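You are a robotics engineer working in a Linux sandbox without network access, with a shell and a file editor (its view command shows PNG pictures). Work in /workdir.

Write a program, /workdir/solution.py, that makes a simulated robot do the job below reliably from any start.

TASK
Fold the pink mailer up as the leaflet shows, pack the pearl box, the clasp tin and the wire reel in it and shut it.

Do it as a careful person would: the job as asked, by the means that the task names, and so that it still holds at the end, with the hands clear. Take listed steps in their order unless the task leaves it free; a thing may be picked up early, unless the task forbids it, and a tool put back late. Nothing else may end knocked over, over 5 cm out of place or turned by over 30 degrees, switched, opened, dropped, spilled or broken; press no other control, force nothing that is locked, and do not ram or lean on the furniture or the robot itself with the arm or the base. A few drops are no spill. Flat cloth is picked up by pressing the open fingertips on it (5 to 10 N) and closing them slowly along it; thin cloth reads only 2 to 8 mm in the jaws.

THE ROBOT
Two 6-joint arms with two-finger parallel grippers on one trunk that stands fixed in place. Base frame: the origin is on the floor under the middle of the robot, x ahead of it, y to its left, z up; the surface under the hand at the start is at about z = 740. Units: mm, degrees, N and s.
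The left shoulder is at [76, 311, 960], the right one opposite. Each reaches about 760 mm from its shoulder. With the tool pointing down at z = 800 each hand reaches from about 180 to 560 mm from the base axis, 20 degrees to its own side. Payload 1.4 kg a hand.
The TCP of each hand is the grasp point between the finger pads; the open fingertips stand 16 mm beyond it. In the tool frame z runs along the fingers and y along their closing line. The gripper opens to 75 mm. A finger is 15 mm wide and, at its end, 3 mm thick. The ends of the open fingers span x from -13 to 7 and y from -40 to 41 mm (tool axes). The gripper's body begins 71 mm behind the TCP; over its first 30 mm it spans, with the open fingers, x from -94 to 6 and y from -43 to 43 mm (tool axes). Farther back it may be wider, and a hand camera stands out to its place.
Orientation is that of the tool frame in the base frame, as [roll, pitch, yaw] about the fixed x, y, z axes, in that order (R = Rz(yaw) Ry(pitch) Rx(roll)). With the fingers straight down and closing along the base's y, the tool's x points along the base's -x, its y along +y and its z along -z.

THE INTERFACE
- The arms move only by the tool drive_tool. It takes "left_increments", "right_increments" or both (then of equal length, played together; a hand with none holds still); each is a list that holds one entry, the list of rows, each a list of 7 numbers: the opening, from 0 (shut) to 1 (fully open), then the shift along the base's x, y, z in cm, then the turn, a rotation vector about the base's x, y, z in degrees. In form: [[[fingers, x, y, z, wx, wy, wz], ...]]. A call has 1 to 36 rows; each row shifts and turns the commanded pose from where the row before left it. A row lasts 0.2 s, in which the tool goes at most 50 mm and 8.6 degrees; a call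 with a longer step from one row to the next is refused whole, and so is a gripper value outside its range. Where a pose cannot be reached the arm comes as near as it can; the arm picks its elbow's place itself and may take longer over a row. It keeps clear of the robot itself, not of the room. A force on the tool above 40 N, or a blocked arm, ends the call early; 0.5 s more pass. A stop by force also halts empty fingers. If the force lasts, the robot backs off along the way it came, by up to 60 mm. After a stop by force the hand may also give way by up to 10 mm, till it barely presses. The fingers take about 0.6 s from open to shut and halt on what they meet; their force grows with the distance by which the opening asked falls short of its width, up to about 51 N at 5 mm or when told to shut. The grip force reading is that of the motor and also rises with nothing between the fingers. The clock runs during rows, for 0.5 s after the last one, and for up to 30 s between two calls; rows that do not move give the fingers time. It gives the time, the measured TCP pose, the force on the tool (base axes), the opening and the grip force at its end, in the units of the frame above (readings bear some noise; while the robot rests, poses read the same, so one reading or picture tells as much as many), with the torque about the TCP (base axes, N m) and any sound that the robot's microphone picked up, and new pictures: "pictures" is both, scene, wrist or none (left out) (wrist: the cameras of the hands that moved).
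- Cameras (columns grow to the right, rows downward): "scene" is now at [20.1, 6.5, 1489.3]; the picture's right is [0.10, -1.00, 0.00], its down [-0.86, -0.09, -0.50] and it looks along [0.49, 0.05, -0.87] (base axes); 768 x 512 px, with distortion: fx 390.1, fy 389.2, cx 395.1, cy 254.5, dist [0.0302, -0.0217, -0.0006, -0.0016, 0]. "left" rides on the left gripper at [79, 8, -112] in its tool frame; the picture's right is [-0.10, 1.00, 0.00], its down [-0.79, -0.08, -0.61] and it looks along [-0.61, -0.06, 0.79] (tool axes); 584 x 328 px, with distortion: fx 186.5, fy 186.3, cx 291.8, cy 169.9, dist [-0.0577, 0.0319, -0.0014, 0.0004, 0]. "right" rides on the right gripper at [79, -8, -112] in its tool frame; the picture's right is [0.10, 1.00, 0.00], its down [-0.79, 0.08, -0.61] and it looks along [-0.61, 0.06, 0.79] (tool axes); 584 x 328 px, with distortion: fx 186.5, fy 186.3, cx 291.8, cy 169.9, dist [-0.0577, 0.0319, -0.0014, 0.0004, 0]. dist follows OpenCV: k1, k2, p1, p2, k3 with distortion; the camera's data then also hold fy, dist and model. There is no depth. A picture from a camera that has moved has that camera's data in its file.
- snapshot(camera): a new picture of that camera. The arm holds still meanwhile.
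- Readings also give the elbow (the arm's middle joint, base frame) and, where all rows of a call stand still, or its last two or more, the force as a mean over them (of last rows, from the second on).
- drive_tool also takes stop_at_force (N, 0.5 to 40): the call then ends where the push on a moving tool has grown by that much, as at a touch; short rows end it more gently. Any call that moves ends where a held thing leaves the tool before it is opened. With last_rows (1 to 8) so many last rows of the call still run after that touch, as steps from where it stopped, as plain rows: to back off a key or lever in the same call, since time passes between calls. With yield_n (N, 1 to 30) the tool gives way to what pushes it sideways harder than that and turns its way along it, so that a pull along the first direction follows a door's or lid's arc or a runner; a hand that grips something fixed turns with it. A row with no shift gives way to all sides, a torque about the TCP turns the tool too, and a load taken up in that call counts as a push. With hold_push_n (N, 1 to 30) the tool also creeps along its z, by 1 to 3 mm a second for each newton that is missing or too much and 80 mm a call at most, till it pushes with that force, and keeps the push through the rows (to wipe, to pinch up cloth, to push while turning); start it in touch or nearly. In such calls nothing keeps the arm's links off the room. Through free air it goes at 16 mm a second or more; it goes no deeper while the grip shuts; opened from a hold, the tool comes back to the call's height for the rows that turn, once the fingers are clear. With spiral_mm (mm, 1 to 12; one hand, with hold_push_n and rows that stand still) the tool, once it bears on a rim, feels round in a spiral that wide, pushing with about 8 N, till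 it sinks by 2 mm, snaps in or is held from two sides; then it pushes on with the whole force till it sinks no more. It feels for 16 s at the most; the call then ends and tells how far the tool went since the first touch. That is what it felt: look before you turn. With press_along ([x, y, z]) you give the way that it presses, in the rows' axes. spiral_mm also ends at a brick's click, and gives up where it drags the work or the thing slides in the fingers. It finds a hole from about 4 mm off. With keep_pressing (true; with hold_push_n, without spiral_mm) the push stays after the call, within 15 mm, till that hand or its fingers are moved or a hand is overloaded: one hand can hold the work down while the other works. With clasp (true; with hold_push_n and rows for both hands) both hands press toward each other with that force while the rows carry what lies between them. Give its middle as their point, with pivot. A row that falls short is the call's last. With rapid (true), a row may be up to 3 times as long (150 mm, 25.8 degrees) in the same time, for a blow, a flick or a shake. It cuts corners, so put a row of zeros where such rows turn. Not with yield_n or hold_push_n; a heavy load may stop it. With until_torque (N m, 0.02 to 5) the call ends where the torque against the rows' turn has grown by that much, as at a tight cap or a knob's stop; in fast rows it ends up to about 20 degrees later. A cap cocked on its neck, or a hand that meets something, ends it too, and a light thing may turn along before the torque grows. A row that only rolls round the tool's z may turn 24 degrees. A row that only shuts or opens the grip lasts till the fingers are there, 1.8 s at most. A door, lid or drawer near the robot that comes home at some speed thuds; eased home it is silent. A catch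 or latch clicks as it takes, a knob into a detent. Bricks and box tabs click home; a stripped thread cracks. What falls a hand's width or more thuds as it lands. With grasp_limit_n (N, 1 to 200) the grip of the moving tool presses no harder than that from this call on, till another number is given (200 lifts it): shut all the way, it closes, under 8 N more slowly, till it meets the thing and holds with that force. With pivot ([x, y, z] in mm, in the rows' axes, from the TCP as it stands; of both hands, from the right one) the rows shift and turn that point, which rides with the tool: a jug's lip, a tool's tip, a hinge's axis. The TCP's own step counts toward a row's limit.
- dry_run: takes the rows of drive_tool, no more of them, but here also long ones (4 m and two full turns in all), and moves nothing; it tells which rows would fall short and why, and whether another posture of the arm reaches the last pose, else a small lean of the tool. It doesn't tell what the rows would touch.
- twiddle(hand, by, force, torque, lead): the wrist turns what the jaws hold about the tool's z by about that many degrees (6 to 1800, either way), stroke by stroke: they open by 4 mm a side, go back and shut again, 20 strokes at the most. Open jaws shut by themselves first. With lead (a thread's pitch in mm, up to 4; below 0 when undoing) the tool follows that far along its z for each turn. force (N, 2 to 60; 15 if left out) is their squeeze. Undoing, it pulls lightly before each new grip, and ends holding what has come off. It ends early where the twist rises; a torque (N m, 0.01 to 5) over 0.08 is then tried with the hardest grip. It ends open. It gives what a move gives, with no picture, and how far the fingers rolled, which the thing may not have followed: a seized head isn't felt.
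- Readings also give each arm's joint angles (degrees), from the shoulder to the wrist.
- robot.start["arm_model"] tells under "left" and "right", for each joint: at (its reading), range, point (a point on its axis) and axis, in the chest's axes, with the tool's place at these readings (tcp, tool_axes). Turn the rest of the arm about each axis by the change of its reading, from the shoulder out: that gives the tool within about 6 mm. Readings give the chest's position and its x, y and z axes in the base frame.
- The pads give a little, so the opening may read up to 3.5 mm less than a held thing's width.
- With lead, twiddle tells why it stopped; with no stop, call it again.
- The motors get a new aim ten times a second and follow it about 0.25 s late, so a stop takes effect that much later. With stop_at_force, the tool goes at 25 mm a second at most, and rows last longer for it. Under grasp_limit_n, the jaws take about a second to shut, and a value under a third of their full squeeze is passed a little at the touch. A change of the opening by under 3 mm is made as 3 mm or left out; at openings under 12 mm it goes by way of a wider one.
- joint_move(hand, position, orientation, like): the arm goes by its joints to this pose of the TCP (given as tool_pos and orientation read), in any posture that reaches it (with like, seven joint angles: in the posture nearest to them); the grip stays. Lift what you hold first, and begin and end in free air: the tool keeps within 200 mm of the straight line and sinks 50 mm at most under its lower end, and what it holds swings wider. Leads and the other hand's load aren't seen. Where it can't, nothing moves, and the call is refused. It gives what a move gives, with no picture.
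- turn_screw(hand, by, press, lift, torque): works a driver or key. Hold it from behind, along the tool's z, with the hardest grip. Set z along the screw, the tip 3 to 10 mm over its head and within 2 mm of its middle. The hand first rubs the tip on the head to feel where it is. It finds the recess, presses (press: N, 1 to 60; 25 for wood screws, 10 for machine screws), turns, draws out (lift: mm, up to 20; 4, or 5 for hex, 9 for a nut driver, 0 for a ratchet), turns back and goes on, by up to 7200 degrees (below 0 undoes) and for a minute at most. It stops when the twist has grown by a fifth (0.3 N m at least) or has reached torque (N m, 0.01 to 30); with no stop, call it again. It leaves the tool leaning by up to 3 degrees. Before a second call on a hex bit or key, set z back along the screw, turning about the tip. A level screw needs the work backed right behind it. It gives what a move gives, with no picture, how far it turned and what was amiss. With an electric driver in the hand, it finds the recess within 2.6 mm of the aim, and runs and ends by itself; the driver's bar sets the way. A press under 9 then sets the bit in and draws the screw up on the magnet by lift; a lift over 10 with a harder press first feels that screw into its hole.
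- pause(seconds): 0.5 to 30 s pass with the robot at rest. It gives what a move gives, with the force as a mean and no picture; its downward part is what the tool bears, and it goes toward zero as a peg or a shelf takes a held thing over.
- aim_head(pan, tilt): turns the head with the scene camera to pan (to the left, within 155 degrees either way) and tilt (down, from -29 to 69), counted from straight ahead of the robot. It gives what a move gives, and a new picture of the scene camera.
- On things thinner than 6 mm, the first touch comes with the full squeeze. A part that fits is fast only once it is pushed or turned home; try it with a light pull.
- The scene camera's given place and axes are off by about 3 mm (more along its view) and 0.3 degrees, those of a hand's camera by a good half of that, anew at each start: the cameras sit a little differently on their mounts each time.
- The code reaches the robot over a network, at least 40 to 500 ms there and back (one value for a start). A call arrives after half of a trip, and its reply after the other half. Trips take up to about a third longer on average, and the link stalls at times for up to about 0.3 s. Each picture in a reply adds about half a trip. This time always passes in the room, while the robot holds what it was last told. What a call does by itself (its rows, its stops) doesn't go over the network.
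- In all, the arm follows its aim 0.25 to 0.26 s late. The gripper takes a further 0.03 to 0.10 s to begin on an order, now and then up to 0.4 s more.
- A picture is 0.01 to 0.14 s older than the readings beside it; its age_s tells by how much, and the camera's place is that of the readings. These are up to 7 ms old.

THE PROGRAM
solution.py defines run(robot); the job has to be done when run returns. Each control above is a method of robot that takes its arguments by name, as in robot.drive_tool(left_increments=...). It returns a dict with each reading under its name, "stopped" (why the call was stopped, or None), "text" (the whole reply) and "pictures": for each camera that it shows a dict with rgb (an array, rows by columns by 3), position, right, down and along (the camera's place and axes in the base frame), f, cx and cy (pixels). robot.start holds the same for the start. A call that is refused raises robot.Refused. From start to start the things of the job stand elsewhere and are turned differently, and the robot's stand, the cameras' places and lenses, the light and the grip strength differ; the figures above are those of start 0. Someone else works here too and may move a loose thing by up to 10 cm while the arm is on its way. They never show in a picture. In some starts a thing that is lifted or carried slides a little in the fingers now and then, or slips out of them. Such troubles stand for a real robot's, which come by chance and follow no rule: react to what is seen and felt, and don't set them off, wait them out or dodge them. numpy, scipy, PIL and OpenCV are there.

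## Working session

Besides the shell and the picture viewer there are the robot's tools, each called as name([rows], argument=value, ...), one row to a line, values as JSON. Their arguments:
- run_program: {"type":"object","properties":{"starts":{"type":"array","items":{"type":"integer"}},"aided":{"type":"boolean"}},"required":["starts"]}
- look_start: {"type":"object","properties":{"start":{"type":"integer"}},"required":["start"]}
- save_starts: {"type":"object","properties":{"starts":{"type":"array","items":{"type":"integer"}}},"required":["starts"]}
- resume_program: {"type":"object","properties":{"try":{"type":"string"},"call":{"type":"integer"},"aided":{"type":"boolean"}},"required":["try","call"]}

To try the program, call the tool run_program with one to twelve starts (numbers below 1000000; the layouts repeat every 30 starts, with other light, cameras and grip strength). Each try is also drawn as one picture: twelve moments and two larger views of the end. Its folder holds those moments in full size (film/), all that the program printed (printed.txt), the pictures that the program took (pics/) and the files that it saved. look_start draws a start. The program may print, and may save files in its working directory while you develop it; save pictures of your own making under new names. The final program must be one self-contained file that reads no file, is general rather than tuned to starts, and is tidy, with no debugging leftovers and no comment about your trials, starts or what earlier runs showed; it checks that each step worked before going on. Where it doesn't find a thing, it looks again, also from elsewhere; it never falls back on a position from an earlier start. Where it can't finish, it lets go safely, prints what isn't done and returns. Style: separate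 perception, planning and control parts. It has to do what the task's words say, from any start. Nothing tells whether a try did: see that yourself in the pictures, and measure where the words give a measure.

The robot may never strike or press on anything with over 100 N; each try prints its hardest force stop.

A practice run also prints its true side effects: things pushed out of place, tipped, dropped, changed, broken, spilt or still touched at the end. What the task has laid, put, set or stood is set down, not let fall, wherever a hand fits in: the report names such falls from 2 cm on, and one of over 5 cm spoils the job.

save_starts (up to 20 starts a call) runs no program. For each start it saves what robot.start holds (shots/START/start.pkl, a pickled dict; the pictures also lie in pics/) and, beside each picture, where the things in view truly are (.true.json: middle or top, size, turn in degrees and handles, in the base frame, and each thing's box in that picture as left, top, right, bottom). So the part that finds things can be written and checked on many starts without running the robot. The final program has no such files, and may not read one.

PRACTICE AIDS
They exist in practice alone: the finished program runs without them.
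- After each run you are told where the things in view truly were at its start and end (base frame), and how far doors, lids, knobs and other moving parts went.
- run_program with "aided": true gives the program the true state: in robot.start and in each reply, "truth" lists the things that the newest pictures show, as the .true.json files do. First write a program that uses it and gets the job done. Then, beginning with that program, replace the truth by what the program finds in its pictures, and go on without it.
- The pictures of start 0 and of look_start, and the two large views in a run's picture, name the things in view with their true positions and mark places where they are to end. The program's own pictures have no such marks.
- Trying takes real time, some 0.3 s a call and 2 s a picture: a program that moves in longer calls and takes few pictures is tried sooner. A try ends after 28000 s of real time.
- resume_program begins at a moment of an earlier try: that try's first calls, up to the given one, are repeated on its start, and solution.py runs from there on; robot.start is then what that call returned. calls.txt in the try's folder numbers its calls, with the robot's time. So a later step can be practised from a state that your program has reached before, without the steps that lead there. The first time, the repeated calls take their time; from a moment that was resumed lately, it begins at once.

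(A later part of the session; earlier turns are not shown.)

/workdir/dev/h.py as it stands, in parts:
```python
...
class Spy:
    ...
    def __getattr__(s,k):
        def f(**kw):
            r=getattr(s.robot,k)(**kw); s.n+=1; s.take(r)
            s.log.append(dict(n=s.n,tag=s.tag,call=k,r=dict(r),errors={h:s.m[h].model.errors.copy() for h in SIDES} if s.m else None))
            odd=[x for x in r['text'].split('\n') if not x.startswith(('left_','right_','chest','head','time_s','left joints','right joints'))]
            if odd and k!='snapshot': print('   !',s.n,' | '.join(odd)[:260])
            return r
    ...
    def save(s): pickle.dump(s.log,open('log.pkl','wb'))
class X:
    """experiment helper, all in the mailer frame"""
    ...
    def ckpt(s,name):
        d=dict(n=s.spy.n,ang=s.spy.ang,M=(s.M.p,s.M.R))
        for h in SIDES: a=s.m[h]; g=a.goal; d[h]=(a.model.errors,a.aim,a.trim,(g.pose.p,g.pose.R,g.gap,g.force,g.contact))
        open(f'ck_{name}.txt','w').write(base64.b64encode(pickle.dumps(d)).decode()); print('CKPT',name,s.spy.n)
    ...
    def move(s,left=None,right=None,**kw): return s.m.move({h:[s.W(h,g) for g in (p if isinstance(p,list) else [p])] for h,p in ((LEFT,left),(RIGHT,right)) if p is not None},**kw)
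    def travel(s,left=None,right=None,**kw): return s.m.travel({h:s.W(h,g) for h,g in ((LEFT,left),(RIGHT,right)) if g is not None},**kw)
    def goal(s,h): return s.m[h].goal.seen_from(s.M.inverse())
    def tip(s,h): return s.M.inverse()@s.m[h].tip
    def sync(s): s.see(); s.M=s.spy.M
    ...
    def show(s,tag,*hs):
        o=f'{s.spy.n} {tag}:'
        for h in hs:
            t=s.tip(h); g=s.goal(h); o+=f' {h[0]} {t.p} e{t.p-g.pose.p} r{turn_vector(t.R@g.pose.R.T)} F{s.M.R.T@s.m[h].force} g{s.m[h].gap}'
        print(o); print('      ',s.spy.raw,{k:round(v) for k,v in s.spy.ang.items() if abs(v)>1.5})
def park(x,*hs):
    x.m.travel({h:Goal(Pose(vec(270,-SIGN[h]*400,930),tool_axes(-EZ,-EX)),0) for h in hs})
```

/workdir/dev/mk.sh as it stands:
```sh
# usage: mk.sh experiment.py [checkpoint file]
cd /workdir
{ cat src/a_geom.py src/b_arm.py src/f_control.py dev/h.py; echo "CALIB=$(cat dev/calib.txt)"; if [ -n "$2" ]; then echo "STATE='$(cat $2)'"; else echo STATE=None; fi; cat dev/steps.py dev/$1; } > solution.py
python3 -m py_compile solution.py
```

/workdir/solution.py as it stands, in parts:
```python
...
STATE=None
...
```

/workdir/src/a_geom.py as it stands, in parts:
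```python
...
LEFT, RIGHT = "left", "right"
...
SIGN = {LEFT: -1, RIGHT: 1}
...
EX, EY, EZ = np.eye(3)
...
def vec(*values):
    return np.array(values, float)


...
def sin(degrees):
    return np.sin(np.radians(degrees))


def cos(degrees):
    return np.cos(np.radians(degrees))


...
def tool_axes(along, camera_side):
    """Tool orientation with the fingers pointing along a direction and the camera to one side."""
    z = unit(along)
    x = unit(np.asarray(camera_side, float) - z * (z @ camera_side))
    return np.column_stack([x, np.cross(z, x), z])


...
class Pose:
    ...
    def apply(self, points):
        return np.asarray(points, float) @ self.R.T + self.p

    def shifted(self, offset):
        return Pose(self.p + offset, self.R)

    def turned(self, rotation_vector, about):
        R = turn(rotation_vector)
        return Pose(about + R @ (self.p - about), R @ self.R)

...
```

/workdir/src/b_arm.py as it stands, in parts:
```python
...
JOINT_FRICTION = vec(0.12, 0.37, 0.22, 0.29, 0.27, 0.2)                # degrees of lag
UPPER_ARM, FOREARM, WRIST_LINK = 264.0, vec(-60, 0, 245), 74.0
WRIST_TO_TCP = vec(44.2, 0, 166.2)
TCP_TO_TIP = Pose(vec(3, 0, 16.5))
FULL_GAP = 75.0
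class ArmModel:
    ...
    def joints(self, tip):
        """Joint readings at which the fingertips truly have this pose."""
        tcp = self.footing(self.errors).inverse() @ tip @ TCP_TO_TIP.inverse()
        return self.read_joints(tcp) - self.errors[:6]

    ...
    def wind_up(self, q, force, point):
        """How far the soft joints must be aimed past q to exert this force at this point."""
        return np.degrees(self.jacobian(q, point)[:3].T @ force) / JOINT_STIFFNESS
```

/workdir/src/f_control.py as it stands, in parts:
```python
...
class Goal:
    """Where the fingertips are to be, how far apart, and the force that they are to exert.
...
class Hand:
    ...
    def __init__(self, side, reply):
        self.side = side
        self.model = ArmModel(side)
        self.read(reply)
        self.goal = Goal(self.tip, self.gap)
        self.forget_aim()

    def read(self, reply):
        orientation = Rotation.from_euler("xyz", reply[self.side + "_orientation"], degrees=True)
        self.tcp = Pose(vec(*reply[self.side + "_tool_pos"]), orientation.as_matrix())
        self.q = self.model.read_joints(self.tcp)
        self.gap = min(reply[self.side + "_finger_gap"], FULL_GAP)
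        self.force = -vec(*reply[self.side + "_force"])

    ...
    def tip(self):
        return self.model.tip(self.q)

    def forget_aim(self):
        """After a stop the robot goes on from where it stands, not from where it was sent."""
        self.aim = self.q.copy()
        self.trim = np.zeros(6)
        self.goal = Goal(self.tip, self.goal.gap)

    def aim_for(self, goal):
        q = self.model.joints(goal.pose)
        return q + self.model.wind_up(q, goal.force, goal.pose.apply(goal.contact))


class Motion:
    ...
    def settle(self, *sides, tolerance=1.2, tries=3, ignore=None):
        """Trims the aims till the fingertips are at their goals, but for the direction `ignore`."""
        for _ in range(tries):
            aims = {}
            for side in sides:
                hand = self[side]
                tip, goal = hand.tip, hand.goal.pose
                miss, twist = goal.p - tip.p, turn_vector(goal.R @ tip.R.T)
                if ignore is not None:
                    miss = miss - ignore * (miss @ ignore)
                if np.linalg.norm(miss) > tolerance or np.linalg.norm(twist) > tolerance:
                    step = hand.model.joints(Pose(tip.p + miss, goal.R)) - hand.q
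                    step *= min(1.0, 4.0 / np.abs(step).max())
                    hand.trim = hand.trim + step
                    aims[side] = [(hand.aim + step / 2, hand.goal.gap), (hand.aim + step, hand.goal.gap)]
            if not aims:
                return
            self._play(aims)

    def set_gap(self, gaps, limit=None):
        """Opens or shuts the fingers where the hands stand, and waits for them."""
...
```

```bash
cd /workdir; cat > dev/steps.py <<'E'
def pinch_lift(x,h,edge,out,length,R0,sched,press=18,grip=6):
    """edge: point on the free edge; out: outward unit; length: edge to hinge"""
    gap=min(75,length+10); mid=edge+out*(5-gap/2); axis=np.cross(out,EZ)
    P=Pose(mid,R0).turned(axis*-2.0,mid)
    s=np.sign(P.R[:,1]@-out); B=vec(0,s*gap/2,0)
    x.travel(**{h:Goal(P.shifted(EZ*60),gap)})
    x.move(**{h:Goal(P.shifted(EZ*8),gap)}); x.m.settle(h); x.show('over',h)
    x.move(**{h:[Goal(P,gap,contact=B),Goal(P,gap,-EZ*press,B*0.8)]},speed=60,keep_trim=True,pictures='wrist'); x.show('touch',h)
    x.m.set_gap({h:0},limit=grip); x.show('shut',h)
    g=x.m[h].gap; P=Pose(x.tip(h).p*[1,1,0],P.R); B=vec(0,s*g/2,0); piv=P.apply(B)
    for a,G,H in sched:
        if x.m[h].gap<length-15: break
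        x.move(**{h:Goal(P.turned(axis*a,piv),0,-EZ*press-out*H,B)},keep_trim=True,speed=50,pictures='wrist',grasp_limit_n=G); x.show(f'lift {a} {x.m.reply[h+"_gripper_force"]}',h)
    g=x.goal(h); gap=min(75,x.m[h].gap+6)
    x.m.set_gap({h:gap}); x.move(**{h:[Goal(g.pose,gap),Goal(g.pose.shifted(EZ*25+out*12),gap)]},pictures='both',grasp_limit_n=200); x.show('off',h)
E
cat > dev/e6.py <<'E'
def run(robot):
    x=X(robot,8,STATE)
    try:
        park(x,LEFT,RIGHT); x.sync()
        pinch_lift(x,RIGHT,vec(50,-119.5,0),-EY,63,tool_axes(-EZ,EX),[(8,6,1),(16,6,2),(22,5,3),(28,4,4),(34,3,4),(40,2,4),(44,2,4)])
    finally: x.spy.save()
E
sh dev/mk.sh e6.py
```

```text
(no output)
```

run_program(starts=[8], aided=true)

```text
start 8: the program ran to its end; ended at 26 s after 11 calls; force stops 0; side effects: none; picture: runs/014_start8/film.png
truly, at the start (base frame, mm): pink mailer middle [394.0, -21.0, 741.0], turned -88.0 degrees; pearl box middle [666.0, 266.0, 748.0], turned 91.0 degrees; pink mailer inside top [398.0, -21.0, 743.0], turned -88.0 degrees; clasp tin middle [423.0, 296.0, 748.0], turned 148.0 degrees; wire reel middle [491.0, -398.0, 748.0], turned 29.0 degrees; pink mailer right wall top middle [400.0, -186.0, 741.0], turned to 0.0 degrees (shut 90.0, open 0.0); pink mailer right outer wall middle [399.0, -151.0, 741.0], turned to -0.0 degrees (shut 90.0, open 0.0); pink mailer right front ear middle [312.0, -144.0, 741.0], turned to -0.0 degrees (shut 90.0, open 0.0); pink mailer right inner wall middle [402.0, -220.0, 741.0], turned to 0.0 degrees (shut 90.0, open 0.0); pink mailer left front ear middle [303.0, 95.0, 741.0], turned to -0.0 degrees (shut 90.0, open 0.0); pink mailer left outer wall middle [389.0, 109.0, 741.0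], turned to -0.0 degrees (shut 90.0, open 0.0); pink mailer left wall top middle [387.0, 144.0, 741.0], turned to 0.0 degrees (shut 90.0, open 0.0); pink mailer right back ear middle [485.0, -138.0, 741.0], turned to 0.0 degrees (shut 90.0, open 0.0); pink mailer left inner wall middle [386.0, 178.0, 741.0], turned to 0.0 degrees (shut 90.0, open 0.0); pink mailer front wall middle [306.0, -25.0, 741.0], turned to 0.0 degrees (shut 90.0, open 0.0); pink mailer left back ear middle [476.0, 102.0, 741.0], turned to 0.0 degrees (shut 90.0, open 0.0)
truly, at the end (base frame, mm): pink mailer middle [391.0, -20.0, 742.0], turned -88.0 degrees; pearl box middle [666.0, 266.0, 748.0], turned 91.0 degrees; pink mailer inside top [395.0, -20.0, 743.0], turned -88.0 degrees; clasp tin middle [423.0, 296.0, 748.0], turned 148.0 degrees; wire reel middle [491.0, -398.0, 748.0], turned 29.0 degrees; pink mailer front wall middle [303.0, -23.0, 742.0], turned to 0.1 degrees (shut 90.0, open 0.0); pink mailer right front ear middle [308.0, -143.0, 742.0], turned to 0.1 degrees (shut 90.0, open 0.0); pink mailer right outer wall middle [395.0, -150.0, 742.0], turned to 0.0 degrees (shut 90.0, open 0.0); pink mailer right wall top middle [397.0, -184.0, 742.0], turned to -0.0 degrees (shut 90.0, open 0.0); pink mailer left front ear middle [300.0, 97.0, 742.0], turned to 0.0 degrees (shut 90.0, open 0.0); pink mailer right inner wall middle [398.0, -219.0, 742.0], turned to -0.0 degrees (shut 90.0, open 0.0); pink mailer back wall middle [479.0, -16.0, 742.0], turned to -0.0 degrees (shut 90.0, open 0.0); pink mailer right back ear middle [482.0, -136.0, 742.0], turned to 0.0 degrees (shut 90.0, open 0.0); pink mailer left outer wall middle [386.0, 110.0, 742.0], turned to 0.1 degrees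 (shut 90.0, open 0.0); pink mailer left wall top middle [385.0, 145.0, 742.0], turned to -0.0 degrees (shut 90.0, open 0.0); pink mailer left back ear middle [473.0, 103.0, 742.0], turned to 0.0 degrees (shut 90.0, open 0.0)
truly, parts that move: pink mailer right wall top turns from 90 (shut) to 0 (open) degrees: 0 at the start, 0 to 0 on the way, -0 at the end; pink mailer right outer wall turns from 90 (shut) to 0 (open) degrees: -0 at the start, -0 to 0.1 on the way, 0 at the end; pink mailer right front ear turns from 90 (shut) to 0 (open) degrees: -0 at the start, -0 to 0.1 on the way, 0.1 at the end; pink mailer right inner wall turns from 90 (shut) to 0 (open) degrees: 0 at the start, 0 to 0 on the way, -0 at the end; pink mailer left front ear turns from 90 (shut) to 0 (open) degrees: -0 at the start, -0 to -0 on the way, 0 at the end; pink mailer left outer wall turns from 90 (shut) to 0 (open) degrees: -0 at the start, -0 to 0.2 on the way, 0.1 at the end; pink mailer left wall top turns from 90 (shut) to 0 (open) degrees: 0 at the start, 0 to 0 on the way, -0 at the end; pink mailer right back ear turns from 90 (shut) to 0 (open) degrees: 0 at the start, 0 to 0 on the way, 0 at the end
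5 over: r [ 49.9 -88.    6.8] e[-0.1 -0.  -1.2] r[ 0.  -0.  -0.2] F[-0.5 -0.8  0.3] g73.3
       ([394.0, -21.0, 741.0], -88.0, 0) {}
6 touch: r [ 49.  -90.8  -2.5] e[-1.  -2.8 -2.5] r[-1.   0.4 -0.2] F[  2.2   0.3 -16.6] g73.3
       ([394.0, -21.0, 741.0], -88.0, 0) {}
7 shut: r [ 48.2 -90.1  -2.7] e[-1.8 -2.1 -2.7] r[-0.5  0.5 -0. ] F[ -0.4  -0.6 -16.9] g67.1
       ([393.0, -21.0, 741.0], -88.0, 0) {}
8 lift 8 3.3: r [ 49.  -88.3   1.6] e[ 0.8  1.6 -3.1] r[ 0.7 -0.3 -0.1] F[ -1.6   2.8 -15.5] g67.1
       ([393.0, -21.0, 741.0], -88.0, 0) {'front': 8}
9 lift 16 0.0: r [ 47.3 -79.9   4.3] e[-0.9  9.2 -5. ] r[1.5 0.6 0.2] F[  0.2  -2.3 -16. ] g42.9
       ([392.0, -20.0, 742.0], -88.0, 0) {}
11 off: r [  49.1 -100.1   34.5] e[0.9 1.  0.2] r[ 0.1 -0.1 -0.1] F[ 0.  -2.   0.9] g48.4
       ([391.0, -20.0, 742.0], -88.0, 0) {}
```

```bash
cd /workdir; ls runs/014_start8/pics/*.png; python3 - <<'E'
import cv2,numpy as np,glob
fs=[f'runs/014_start8/pics/{n}_right.png' for n in ('006','008','009')]+sorted(glob.glob('runs/011_start8/pics/*_right.png'))[4:9:2]
ims=[cv2.resize(cv2.imread(f)[110:230,190:390],None,fx=3.5,fy=3.5,interpolation=cv2.INTER_CUBIC) for f in fs]
ims=[(255*(i/255.)**0.6).astype(np.uint8) for i in ims]
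cv2.imwrite('pics/t.png',np.hstack([np.vstack(ims[:3]),np.vstack(ims[3:])]))
E
```

```text
runs/014_start8/pics/000_left.png
runs/014_start8/pics/000_right.png
runs/014_start8/pics/000_scene.png
runs/014_start8/pics/002_scene.png
runs/014_start8/pics/007_right.png
runs/014_start8/pics/010_right.png
runs/014_start8/pics/011_right.png
runs/014_start8/pics/014_right.png
runs/014_start8/pics/014_scene.png[ WARN:0@0.010] global loadsave.cpp:275 findDecoder imread_('runs/014_start8/pics/006_right.png'): can't open/read file: check file path/integrity
Traceback (most recent call last):
  File "<stdin>", line 3, in <module>
TypeError: 'NoneType' object is not subscriptable
```

View /workdir/pics/t.png

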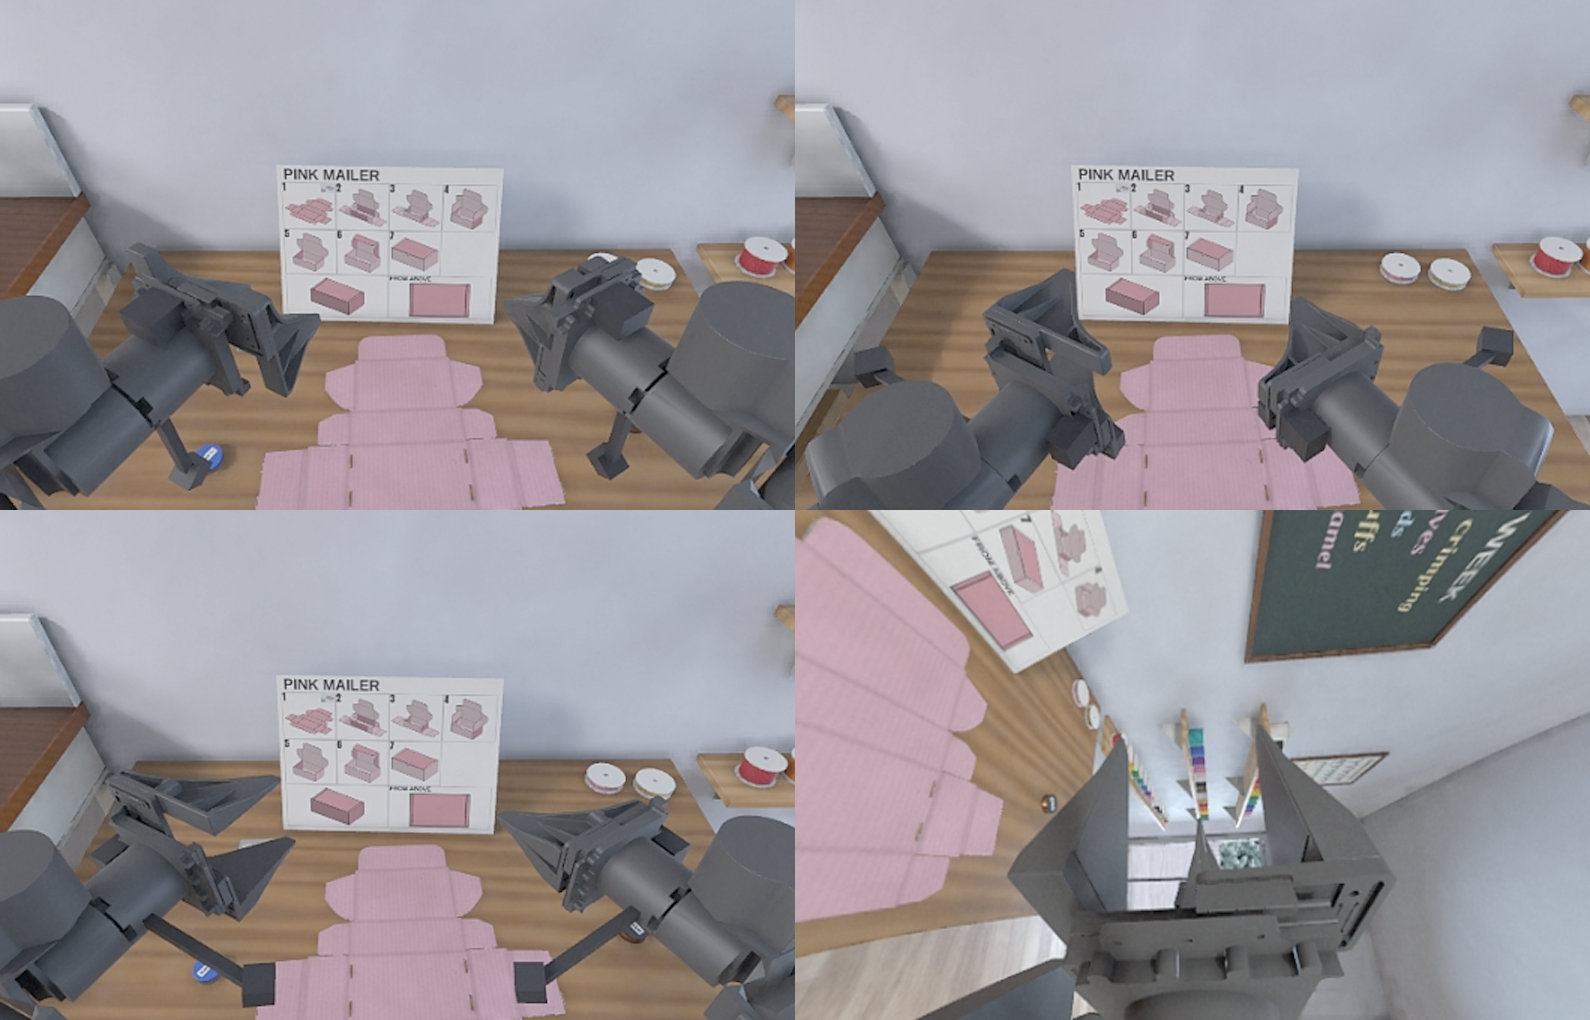

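```bash
cd /workdir; cat runs/014_start8/calls.txt; python3 - <<'E'
import cv2,numpy as np,glob
fs=[f'runs/014_start8/pics/{n}_right.png' for n in ('007','010','011')]+sorted(glob.glob('runs/011_start8/pics/*_right.png'))[4:9:2]
ims=[cv2.resize(cv2.imread(f)[110:230,190:390],None,fx=3.5,fy=3.5,interpolation=cv2.INTER_CUBIC) for f in fs]
ims=[(255*(i/255.)**0.6).astype(np.uint8) for i in ims]
cv2.imwrite('pics/t.png',np.hstack([np.vstack(ims[:3]),np.vstack(ims[3:])]))
E
```

```text
1 3.8 s drive_tool
2 4.0 s snapshot
3 8.4 s drive_tool
4 9.7 s drive_tool
5 10.8 s drive_tool
6 12.7 s drive_tool
7 19.1 s drive_tool
8 20.4 s drive_tool
9 22.6 s drive_tool
10 24.4 s drive_tool
11 26.1 s drive_tool
```

View /workdir/pics/t.png

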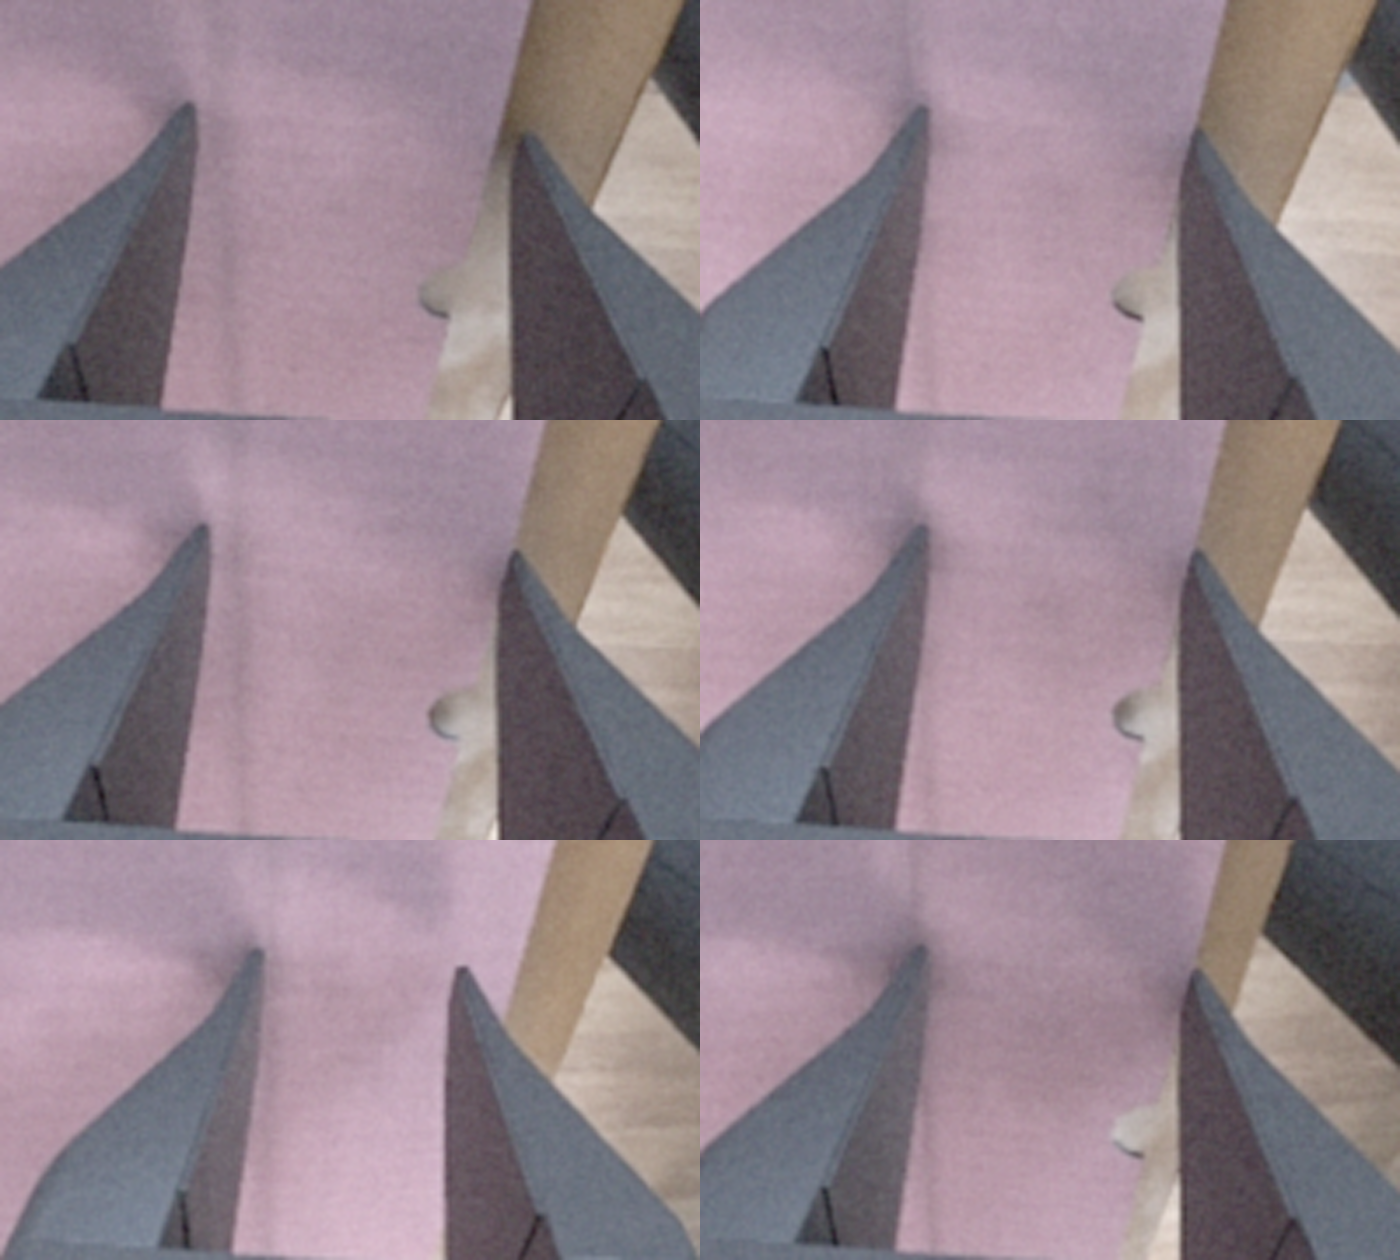

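```bash
cd /workdir; cat > dev/steps.py <<'E'
def pinch_lift(x,h,edge,out,length,R0,sched,press=18,grip=6,off=0):
    """edge: point on the free edge; out: outward unit; length: edge to hinge; off: inner finger's place beyond the hinge"""
    gap=min(75,length+off+7); mid=edge-out*(length+off-gap/2); axis=np.cross(out,EZ)
    P=Pose(mid,R0).turned(axis*-2.5,mid)
    s=np.sign(P.R[:,1]@-out); B=vec(0,s*gap/2,0)
    x.travel(**{h:Goal(P.shifted(EZ*40),gap)})
    x.move(**{h:Goal(P.shifted(EZ*6),gap)}); x.m.settle(h)
    x.move(**{h:[Goal(P.shifted(-EZ*2),gap,contact=B),Goal(P.shifted(-EZ*2),gap,-EZ*press,B*0.7)]},speed=60,keep_trim=True); x.show('touch',h)
    x.m.set_gap({h:0},limit=grip); x.show(f'shut {x.m.reply[h+"_gripper_force"]}',h)
    g=x.m[h].gap; P=Pose(x.tip(h).p,P.R); B=vec(0,s*g/2,0); piv=P.apply(B)
    for a,G,H in sched:
        if x.m[h].gap<g-10: break
        x.move(**{h:Goal(P.turned(axis*a,piv),0,-EZ*press-out*H,B)},keep_trim=True,speed=60,pictures='wrist',grasp_limit_n=G); x.show(f'lift {a} {x.m.reply[h+"_gripper_force"]}',h)
    g=x.goal(h); gap=min(75,x.m[h].gap+6); P=x.tip(h)
    x.m.set_gap({h:gap}); x.move(**{h:[Goal(P,gap),Goal(P.shifted(EZ*25+out*12),gap)]},pictures='both',grasp_limit_n=200); x.show('off',h)
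E
cat > dev/e6.py <<'E'
def run(robot):
    x=X(robot,8,STATE)
    try:
        park(x,LEFT,RIGHT)
        for press,G,off in ((22,10,-2),(22,10,2),(28,14,0)):
            x.sync(); print('TRY',press,G,off)
            if x.spy.ang.get('front',0)>3: break
            pinch_lift(x,RIGHT,vec(50,-119.5,0),-EY,63,tool_axes(-EZ,EX),[(12,G,2),(24,G,3),(32,G*.8,4),(42,G*.6,5)],press,G,off)
        x.sync()
        pinch_lift(x,RIGHT,vec(147,83,0),EX,52,tool_axes(-EZ,-EY),[(12,8,2),(24,8,3),(36,6,4),(48,5,4),(58,4,4)],20,8,0)
        x.sync()
        pinch_lift(x,LEFT,vec(-230,0,0),-EX,62,tool_axes(-EZ,-EY),[(12,8,2),(24,8,3),(36,6,4),(48,5,4),(58,4,4)],20,8,-2)
    finally: x.spy.save()
E
sh dev/mk.sh e6.py
```

```text
(no output)
```

run_program(starts=[8], aided=true)

```text
start 8: the program ran to its end; ended at 83 s after 43 calls; force stops 1, the hardest at 40 N; side effects: mailer left roll is still touched; mailer left inner is still touched; picture: runs/015_start8/film.png
truly, at the start (base frame, mm): pink mailer middle [394.0, -21.0, 741.0], turned -88.0 degrees; pearl box middle [666.0, 266.0, 748.0], turned 91.0 degrees; pink mailer inside top [398.0, -21.0, 743.0], turned -88.0 degrees; clasp tin middle [423.0, 296.0, 748.0], turned 148.0 degrees; wire reel middle [491.0, -398.0, 748.0], turned 29.0 degrees; pink mailer right wall top middle [400.0, -186.0, 741.0], turned to 0.0 degrees (shut 90.0, open 0.0); pink mailer right outer wall middle [399.0, -151.0, 741.0], turned to -0.0 degrees (shut 90.0, open 0.0); pink mailer right front ear middle [312.0, -144.0, 741.0], turned to -0.0 degrees (shut 90.0, open 0.0); pink mailer right inner wall middle [402.0, -220.0, 741.0], turned to 0.0 degrees (shut 90.0, open 0.0); pink mailer left front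 ear middle [303.0, 95.0, 741.0], turned to -0.0 degrees (shut 90.0, open 0.0); pink mailer left outer wall middle [389.0, 109.0, 741.0], turned to -0.0 degrees (shut 90.0, open 0.0); pink mailer left wall top middle [387.0, 144.0, 741.0], turned to 0.0 degrees (shut 90.0, open 0.0); pink mailer right back ear middle [485.0, -138.0, 741.0], turned to 0.0 degrees (shut 90.0, open 0.0); pink mailer left inner wall middle [386.0, 178.0, 741.0], turned to 0.0 degrees (shut 90.0, open 0.0); pink mailer front wall middle [306.0, -25.0, 741.0], turned to 0.0 degrees (shut 90.0, open 0.0); pink mailer left back ear middle [476.0, 102.0, 741.0], turned to 0.0 degrees (shut 90.0, open 0.0)
truly, at the end (base frame, mm): pink mailer middle [408.0, -13.0, 742.0], turned -86.0 degrees; pink mailer inside top [412.0, -13.0, 743.0], turned -86.0 degrees; clasp tin middle [423.0, 296.0, 748.0], turned 148.0 degrees; wire reel middle [491.0, -398.0, 748.0], turned 29.0 degrees; pink mailer left inner wall middle [394.0, 185.0, 744.0], turned to 5.3 degrees (shut 90.0, open 0.0); pink mailer right back ear middle [503.0, -127.0, 744.0], turned to 5.6 degrees (shut 90.0, open 0.0); pink mailer left wall top middle [397.0, 151.0, 741.0], turned to -1.2 degrees (shut 90.0, open 0.0); pink mailer left outer wall middle [399.0, 117.0, 742.0], turned to -0.1 degrees (shut 90.0, open 0.0); pink mailer right outer wall middle [418.0, -143.0, 742.0], turned to 0.0 degrees (shut 90.0, open 0.0); pink mailer right wall top middle [420.0, -178.0, 742.0], turned to -0.0 degrees (shut 90.0, open 0.0); pink mailer right lid wing middle [591.0, -111.0, 742.0], turned to 0.3 degrees (shut 90.0, open 0.0); pink mailer back wall middle [496.0, -7.0, 742.0], turned to -0.0 degrees (shut 90.0, open 0.0);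 pink mailer left back ear middle [486.0, 113.0, 742.0], turned to 0.0 degrees (shut 90.0, open 0.0); pink mailer left front ear middle [315.0, 101.0, 749.0], turned to 0.0 degrees (shut 90.0, open 0.0); pink mailer right inner wall middle [422.0, -212.0, 742.0], turned to -0.0 degrees (shut 90.0, open 0.0); pink mailer lid middle [582.0, -1.0, 742.0], turned to 0.0 degrees (shut 90.0, open 0.0)
truly, parts that move: pink mailer right wall top turns from 90 (shut) to 0 (open) degrees: 0 at the start, 0 to 0 on the way, -0 at the end; pink mailer right outer wall turns from 90 (shut) to 0 (open) degrees: -0 at the start, -0 to 0.2 on the way, 0 at the end; pink mailer right front ear turns from 90 (shut) to 0 (open) degrees: -0 at the start, -0 to 0.1 on the way, 0.1 at the end; pink mailer right inner wall turns from 90 (shut) to 0 (open) degrees: 0 at the start, 0 to 0 on the way, -0 at the end; pink mailer left front ear turns from 90 (shut) to 0 (open) degrees: -0 at the start, -0 to -0 on the way, 0 at the end; pink mailer left outer wall turns from 90 (shut) to 0 (open) degrees: -0 at the start, -0.1 to 0.1 on the way, -0.1 at the end; pink mailer left wall top turns from 90 (shut) to 0 (open) degrees: 0 at the start, -1.2 to 0.6 on the way, -1.2 at the end; pink mailer right back ear turns from 90 (shut) to 0 (open) degrees: 0 at the start, 0 to 22.2 on the way, 5.6 at the end
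 far: 1, the hardest at 40 N
   ! 32 stops so far: 1, the hardest at 40 N
   ! 33 stops so far: 1, the hardest at 40 N
   ! 34 stops so far: 1, the hardest at 40 N
   ! 35 stops so far: 1, the hardest at 40 N
35 touch: l [-205.7    3.2   -1.1] e[-2.2  3.2  0.9] r[ 1.   1.3 -0.1] F[ -1.5   0.7 -17.6] g66.7
       ([409.0, -15.0, 742.0], -86.0, 0) {'back_earR': 6, 'front': 14}
   ! 36 stops so far: 1, the hardest at 40 N
36 shut 9.3: l [-204.6    2.9   -1.2] e[-1.1  2.9  0.8] r[ 1.1  1.  -0.1] F[  1.2   1.  -17.8] g57.2
       ([408.0, -13.0, 742.0], -86.0, 0) {'back_earR': 6, 'front': 14}
   ! 37 stops so far: 1, the hardest at 40 N
37 lift 12 8.9: l [-201.7    2.6    4.3] e[ 2.6 -0.3 -0.5] r[-0.3 -1.5 -0.1] F[  3.7   2.2 -18.1] g57.0
       ([408.0, -13.0, 742.0], -86.0, 0) {'back_earR': 6, 'innerL': 10, 'front': 14}
   ! 38 stops so far: 1, the hardest at 40 N
38 lift 24 8.2: l [-198.1    2.7   10. ] e[ 4.5 -0.2 -0.5] r[-0.5 -2.3  0. ] F[  4.4   1.9 -20.2] g57.0
       ([408.0, -13.0, 742.0], -86.0, 0) {'back_earR': 6, 'innerL': 20, 'front': 14}
   ! 39 left hand out of reach, approached as far as the arm can: row 2 (row 2: the arm would meet the other arm; short by 3.0 mm and 1.0 degrees) | stops so far: 1, the hardest at 40 N
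39 lift 36 8.3: l [-196.4    2.3   13. ] e[0. 0. 0.] r[0. 0. 0.] F[  5.8   2.5 -19. ] g57.0
       ([408.0, -13.0, 742.0], -86.0, 0) {'back_earR': 6, 'innerL': 26, 'front': 14}
   ! 40 left hand out of reach, approached as far as the arm can: row 1 (row 1: the arm would meet the other arm; short by 13.0 mm and 2.0 degrees) | stops so far: 1, the hardest at 40 N
40 lift 48 8.7: l [-196.4    2.5   13. ] e[0. 0. 0.] r[0. 0. 0.] F[  4.6   0.9 -19.7] g57.0
       ([408.0, -13.0, 742.0], -86.0, 0) {'back_earR': 6, 'innerL': 26, 'front': 14}
   MARGIN left [-192.2    2.9   23.7] [ 34.5  82.4  37.6 101.  128.4  52. ]
   ! 41 left hand out of reach, approached as far as the arm can: row 1 (row 1: the arm would meet the other arm; short by 10.0 mm and 3.0 degrees) | stops so far: 1, the hardest at 40 N
41 lift 58 8.7: l [-196.4    2.5   13. ] e[0. 0. 0.] r[0. 0. 0.] F[  4.8   0.8 -19.6] g57.0
       ([408.0, -13.0, 742.0], -86.0, 0) {'back_earR': 6, 'innerL': 26, 'front': 14}
   ! 42 stops so far: 1, the hardest at 40 N
   ! 43 stops so far: 1, the hardest at 40 N
43 off: l [-201.     2.8   14.4] e[  7.4   0.3 -23.6] r[ 1.  -1.   0.8] F[-0.6 -1.1 -9.2] g62.5
       ([408.0, -13.0, 742.0], -86.0, 0) {'back_earR': 6, 'innerL': 5, 'front': 14}
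```

```bash
cd /workdir; grep -v 'stops so far: 1, the hardest at 40 N$' runs/015_start8/printed.txt | head -60 | cut -c1-260; grep -m2 'stopped' runs/015_start8/printed.txt; sed -i "s/'left joints','right joints'/'left joints','right joints','stops so far'/" dev/h.py
```

```text
TRY 22 10 -2
6 touch: r [ 50.5 -96.6  -4. ] e[ 0.5 -4.1 -2. ] r[-1.3  0.2 -0.4] F[  2.2  -2.7 -20. ] g68.2
       ([394.0, -21.0, 742.0], -88.0, 0) {}
7 shut 10.4: r [ 48.3 -94.5  -3.4] e[-1.7 -2.  -1.4] r[-1.   0.3 -0.3] F[ -0.2  -1.  -21.9] g60.1
       ([392.0, -21.0, 742.0], -88.0, 0) {}
8 lift 12 9.4: r [ 49.7 -91.3   2.5] e[ 1.4  2.7 -0.4] r[ 0.6 -0.7 -0.4] F[ -1.2   3.3 -21.2] g60.1
       ([392.0, -21.0, 742.0], -88.0, 0) {'front': 11}
9 lift 24 9.4: r [ 49.6 -88.1   8.9] e[ 1.4  4.3 -0. ] r[ 1.2 -0.8 -0.3] F[ -0.7   5.2 -23.3] g60.1
       ([392.0, -21.0, 741.0], -88.0, 0) {'front': 22}
10 lift 32 8.2: r [ 50.  -85.1  12.9] e[1.7 5.5 0.2] r[ 1.6 -0.8 -0.1] F[ -2.6   7.3 -21.4] g59.8
       ([392.0, -21.0, 741.0], -88.0, 0) {'front': 30}
11 lift 42 7.3: r [ 50.3 -80.8  16.8] e[ 2.1  6.9 -0.3] r[ 2.  -0.8  0.2] F[ -2.4   7.8 -20.8] g59.6
       ([392.0, -21.0, 741.0], -88.0, 0) {'front': 40}
13 off: r [ 51.1 -98.2  46.6] e[ 0.7 -5.4  4.9] r[-1.6 -0.7 -0.4] F[ 0.9 -1.5  1.2] g65.8
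       ([393.0, -21.0, 742.0], -88.0, 0) {'front': 14}
TRY 22 10 2
21 touch: r [126.7  81.4  -3.1] e[ 2.2 -1.6 -1.1] r[-0.5 -0.6 -0.1] F[  1.5   0.6 -18.9] g58.5
       ([393.0, -21.0, 742.0], -88.0, 0) {'front': 14}
22 shut 5.5: r [125.   80.7  -3.2] e[ 0.5 -2.3 -1.2] r[-0.6 -0.3 -0.1] F[ -0.1  -0.4 -19.5] g51.0
       ([393.0, -24.0, 742.0], -88.0, 0) {'front': 14}
23 lift 12 8.6: r [121.9  80.5   1.5] e[-2.7 -0.3 -0.6] r[-0.3  1.9 -0.1] F[ -4.    0.9 -21.1] g48.4
       ([393.0, -23.0, 742.0], -88.0, 0) {'back_earR': 10, 'front': 14}
24 lift 24 8.4: r [117.9  81.3   7.4] e[-5.4  0.6  0.2] r[-0.3  2.1 -0.3] F[ -2.1  -3.5 -21.4] g48.4
       ([393.0, -23.0, 742.0], -88.0, 0) {'back_earR': 22, 'front': 14}
   MARGIN right [120.8  80.7  12. ] [ 30.7  88.   13.5  92.9 119.3  34.3]
   ! 25 stops so far: 1, the hardest at 40 N | stopped in row 4 (right hand): the force on the tool passed its limit at 40 N (the readings are from after the stop); the commanded pose is now the measured one
25 lift 36 0.1: r [110.9 104.   24.3] e[0. 0. 0.] r[0. 0. 0.] F[-4.   7.6 -5.7] g46.4
       ([400.0, -20.0, 741.0], -87.0, 0) {'back_earR': 2, 'front': 14}
   MARGIN right [117.4  80.7  16.1] [ 33.8  90.7  13.5 100.5 127.8  42.2]
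26 lift 48 0.0: r [ 86.3 108.8   0.6] e[-31.1  28.1 -15.5] r[16.1 12.   0.9] F[  3.1  -8.1 -22.3] g13.2
       ([414.0, -13.0, 742.0], -85.0, 0) {'front': 14}
   MARGIN right [ 86.3 108.8   0.6] [ 34.7  84.1  21.6  78.9 126.1  42.1]
28 off: r [100.5  97.1  19.5] e[  2.2 -11.7  -6.2] r[-2.1 -0.6 -0.9] F[ 4.9 -6.2  0.9] g19.6
       ([409.0, -15.0, 742.0], -86.0, 0) {'back_earR': 6, 'front': 14}
35 touch: l [-205.7    3.2   -1.1] e[-2.2  3.2  0.9] r[ 1.   1.3 -0.1] F[ -1.5   0.7 -17.6] g66.7
       ([409.0, -15.0, 742.0], -86.0, 0) {'back_earR': 6, 'front': 14}
36 shut 9.3: l [-204.6    2.9   -1.2] e[-1.1  2.9  0.8] r[ 1.1  1.  -0.1] F[  1.2   1.  -17.8] g57.2
       ([408.0, -13.0, 742.0], -86.0, 0) {'back_earR': 6, 'front': 14}
37 lift 12 8.9: l [-201.7    2.6    4.3] e[ 2.6 -0.3 -0.5] r[-0.3 -1.5 -0.1] F[  3.7   2.2 -18.1] g57.0
       ([408.0, -13.0, 742.0], -86.0, 0) {'back_earR': 6, 'innerL': 10, 'front': 14}
38 lift 24 8.2: l [-198.1    2.7   10. ] e[ 4.5 -0.2 -0.5] r[-0.5 -2.3  0. ] F[  4.4   1.9 -20.2] g57.0
       ([408.0, -13.0, 742.0], -86.0, 0) {'back_earR': 6, 'innerL': 20, 'front': 14}
39 lift 36 8.3: l [-196.4    2.3   13. ] e[0. 0. 0.] r[0. 0. 0.] F[  5.8   2.5 -19. ] g57.0
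       ([408.0, -13.0, 742.0], -86.0, 0) {'back_earR': 6, 'innerL': 26, 'front': 14}
40 lift 48 8.7: l [-196.4    2.5   13. ] e[0. 0. 0.] r[0. 0. 0.] F[  4.6   0.9 -19.7] g57.0
       ([408.0, -13.0, 742.0], -86.0, 0) {'back_earR': 6, 'innerL': 26, 'front': 14}
   MARGIN left [-192.2    2.9   23.7] [ 34.5  82.4  37.6 101.  128.4  52. ]
41 lift 58 8.7: l [-196.4    2.5   13. ] e[0. 0. 0.] r[0. 0. 0.] F[  4.8   0.8 -19.6] g57.0
       ([408.0, -13.0, 742.0], -86.0, 0) {'back_earR': 6, 'innerL': 26, 'front': 14}
43 off: l [-201.     2.8   14.4] e[  7.4   0.3 -23.6] r[ 1.  -1.   0.8] F[-0.6 -1.1 -9.2] g62.5
       ([408.0, -13.0, 742.0], -86.0, 0) {'back_earR': 6, 'innerL': 5, 'front': 14}
   ! 25 stops so far: 1, the hardest at 40 N | stopped in row 4 (right hand): the force on the tool passed its limit at 40 N (the readings are from after the stop); the commanded pose is now the measured one
```

```bash
cd /workdir; python3 - <<'E'
import re
s=open('src/b_arm.py').read()
s=s.replace("TCP_TO_TIP = Pose(vec(3, 0, 16.5))","TCP_TO_TIP = Pose(vec(3, 0, 15))")
s=s.replace("UPPER_ARM, FOREARM,","UNSEEN_FLEX = 0.06    # share of a joint's wind-up that lies beyond its motor's reading\nUPPER_ARM, FOREARM,",1)
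open('src/b_arm.py','w').write(s)
s=open('src/f_control.py').read()
s=s.replace("""        self.read(reply)
        self.goal = Goal(self.tip, self.gap)
        self.forget_aim()""","""        self.read(reply)
        self.aim, self.trim = self.q.copy(), np.zeros(6)
        self.goal = Goal(self.tip, self.gap)""")
s=s.replace("""        return self.model.tip(self.q)
""","""        return self.model.tip(self.q - UNSEEN_FLEX * (self.aim - self.q))
""")
s=s.replace("return q + self.model.wind_up(q, goal.force, goal.pose.apply(goal.contact))","return q + (1 + UNSEEN_FLEX) * self.model.wind_up(q, goal.force, goal.pose.apply(goal.contact))")
s=s.replace("step = hand.model.joints(Pose(tip.p + miss, goal.R)) - hand.q","step = hand.model.joints(Pose(tip.p + miss, goal.R)) - hand.model.joints(tip)")
open('src/f_control.py','w').write(s)
E
cat > dev/steps.py <<'E'
def slant(h,azimuth,elevation,roll=0):
    s=SIGN[h]; z=vec(-s*sin(azimuth)*cos(elevation),cos(azimuth)*cos(elevation),-sin(elevation))
    side=vec(-s*cos(azimuth),-sin(azimuth),0); below=vec(s*sin(azimuth)*sin(elevation),-cos(azimuth)*sin(elevation),-cos(elevation))
    return tool_axes(z,below*cos(roll)+side*sin(roll))
def pinch_lift(x,h,edge,out,length,R0,upto=42,press=22,grip=10,off=0,tilt=3):
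    gap=min(75,length+off+7); mid=edge-out*(length+off-gap/2); axis=np.cross(out,EZ)
    P=Pose(mid,R0).turned(axis*-tilt,mid)
    s=np.sign(P.R[:,1]@-out); B=vec(0,s*gap/2,0)
    x.travel(**{h:Goal(P.shifted(EZ*45),gap)})
    x.move(**{h:Goal(P.shifted(EZ*7),gap)}); x.m.settle(h)
    x.move(**{h:[Goal(P,gap,contact=B),Goal(P,gap,-EZ*press,B*0.6)]},speed=60,keep_trim=True); x.show('touch',h)
    x.m.set_gap({h:0},limit=grip); x.show(f'shut {x.m.reply[h+"_gripper_force"]}',h)
    g=x.m[h].gap; P=Pose(x.tip(h).p,P.R); B=vec(0,s*(g/2+2),0); piv=P.apply(B)
    x.move(**{h:[Goal(P.turned(axis*a,piv),0,-EZ*press-out*a/10,B) for a in np.linspace(0,upto,6)[1:]]},keep_trim=True,speed=70,pictures='wrist'); x.show(f'lift {x.m.reply[h+"_gripper_force"]}',h)
    gap=min(75,x.m[h].gap+8); P=x.tip(h); g=x.goal(h)
    x.move(**{h:[Goal(P,gap,-EZ*8,B),Goal(P.shifted(EZ*4),gap),Goal(P.shifted(EZ*30+out*10),gap),Goal(Pose(mid+EZ*60,R0),gap)]},grasp_limit_n=200); x.show('off',h)
def hold(x,h,at,R,press=20):
    P=Pose(vec(*at,3),R)
    x.travel(**{h:Goal(P.shifted(EZ*90))}); x.move(**{h:Goal(P.shifted(EZ*6))}); x.m.settle(h,tolerance=2)
    x.move(**{h:[Goal(P.shifted(-EZ)),Goal(P,0,-EZ*press)]},speed=80,keep_trim=True); x.show('hold',h)
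def unhold(x,h):
    P=x.tip(h); x.move(**{h:[Goal(P),Goal(P.shifted(EZ*90))]})
E
cat > dev/e7.py <<'E'
def run(robot):
    x=X(robot,8,STATE)
    try:
        park(x,LEFT,RIGHT); x.sync()
        pinch_lift(x,RIGHT,vec(138,190,0),EX,51,slant(RIGHT,0,52),44); x.sync()
        pinch_lift(x,RIGHT,vec(230,0,0),EX,62,slant(RIGHT,0,70),44); x.sync()
        pinch_lift(x,RIGHT,vec(50,-119.5,0),-EY,63,tool_axes(-EZ,EX),42); park(x,RIGHT); x.sync()
        pinch_lift(x,LEFT,vec(-230,0,0),-EX,62,slant(LEFT,0,70),44); park(x,LEFT); x.sync(); x.show('end'); x.ckpt('pinched')
    finally: x.spy.save()
E
sh dev/mk.sh e7.py
```

```text
(no output)
```

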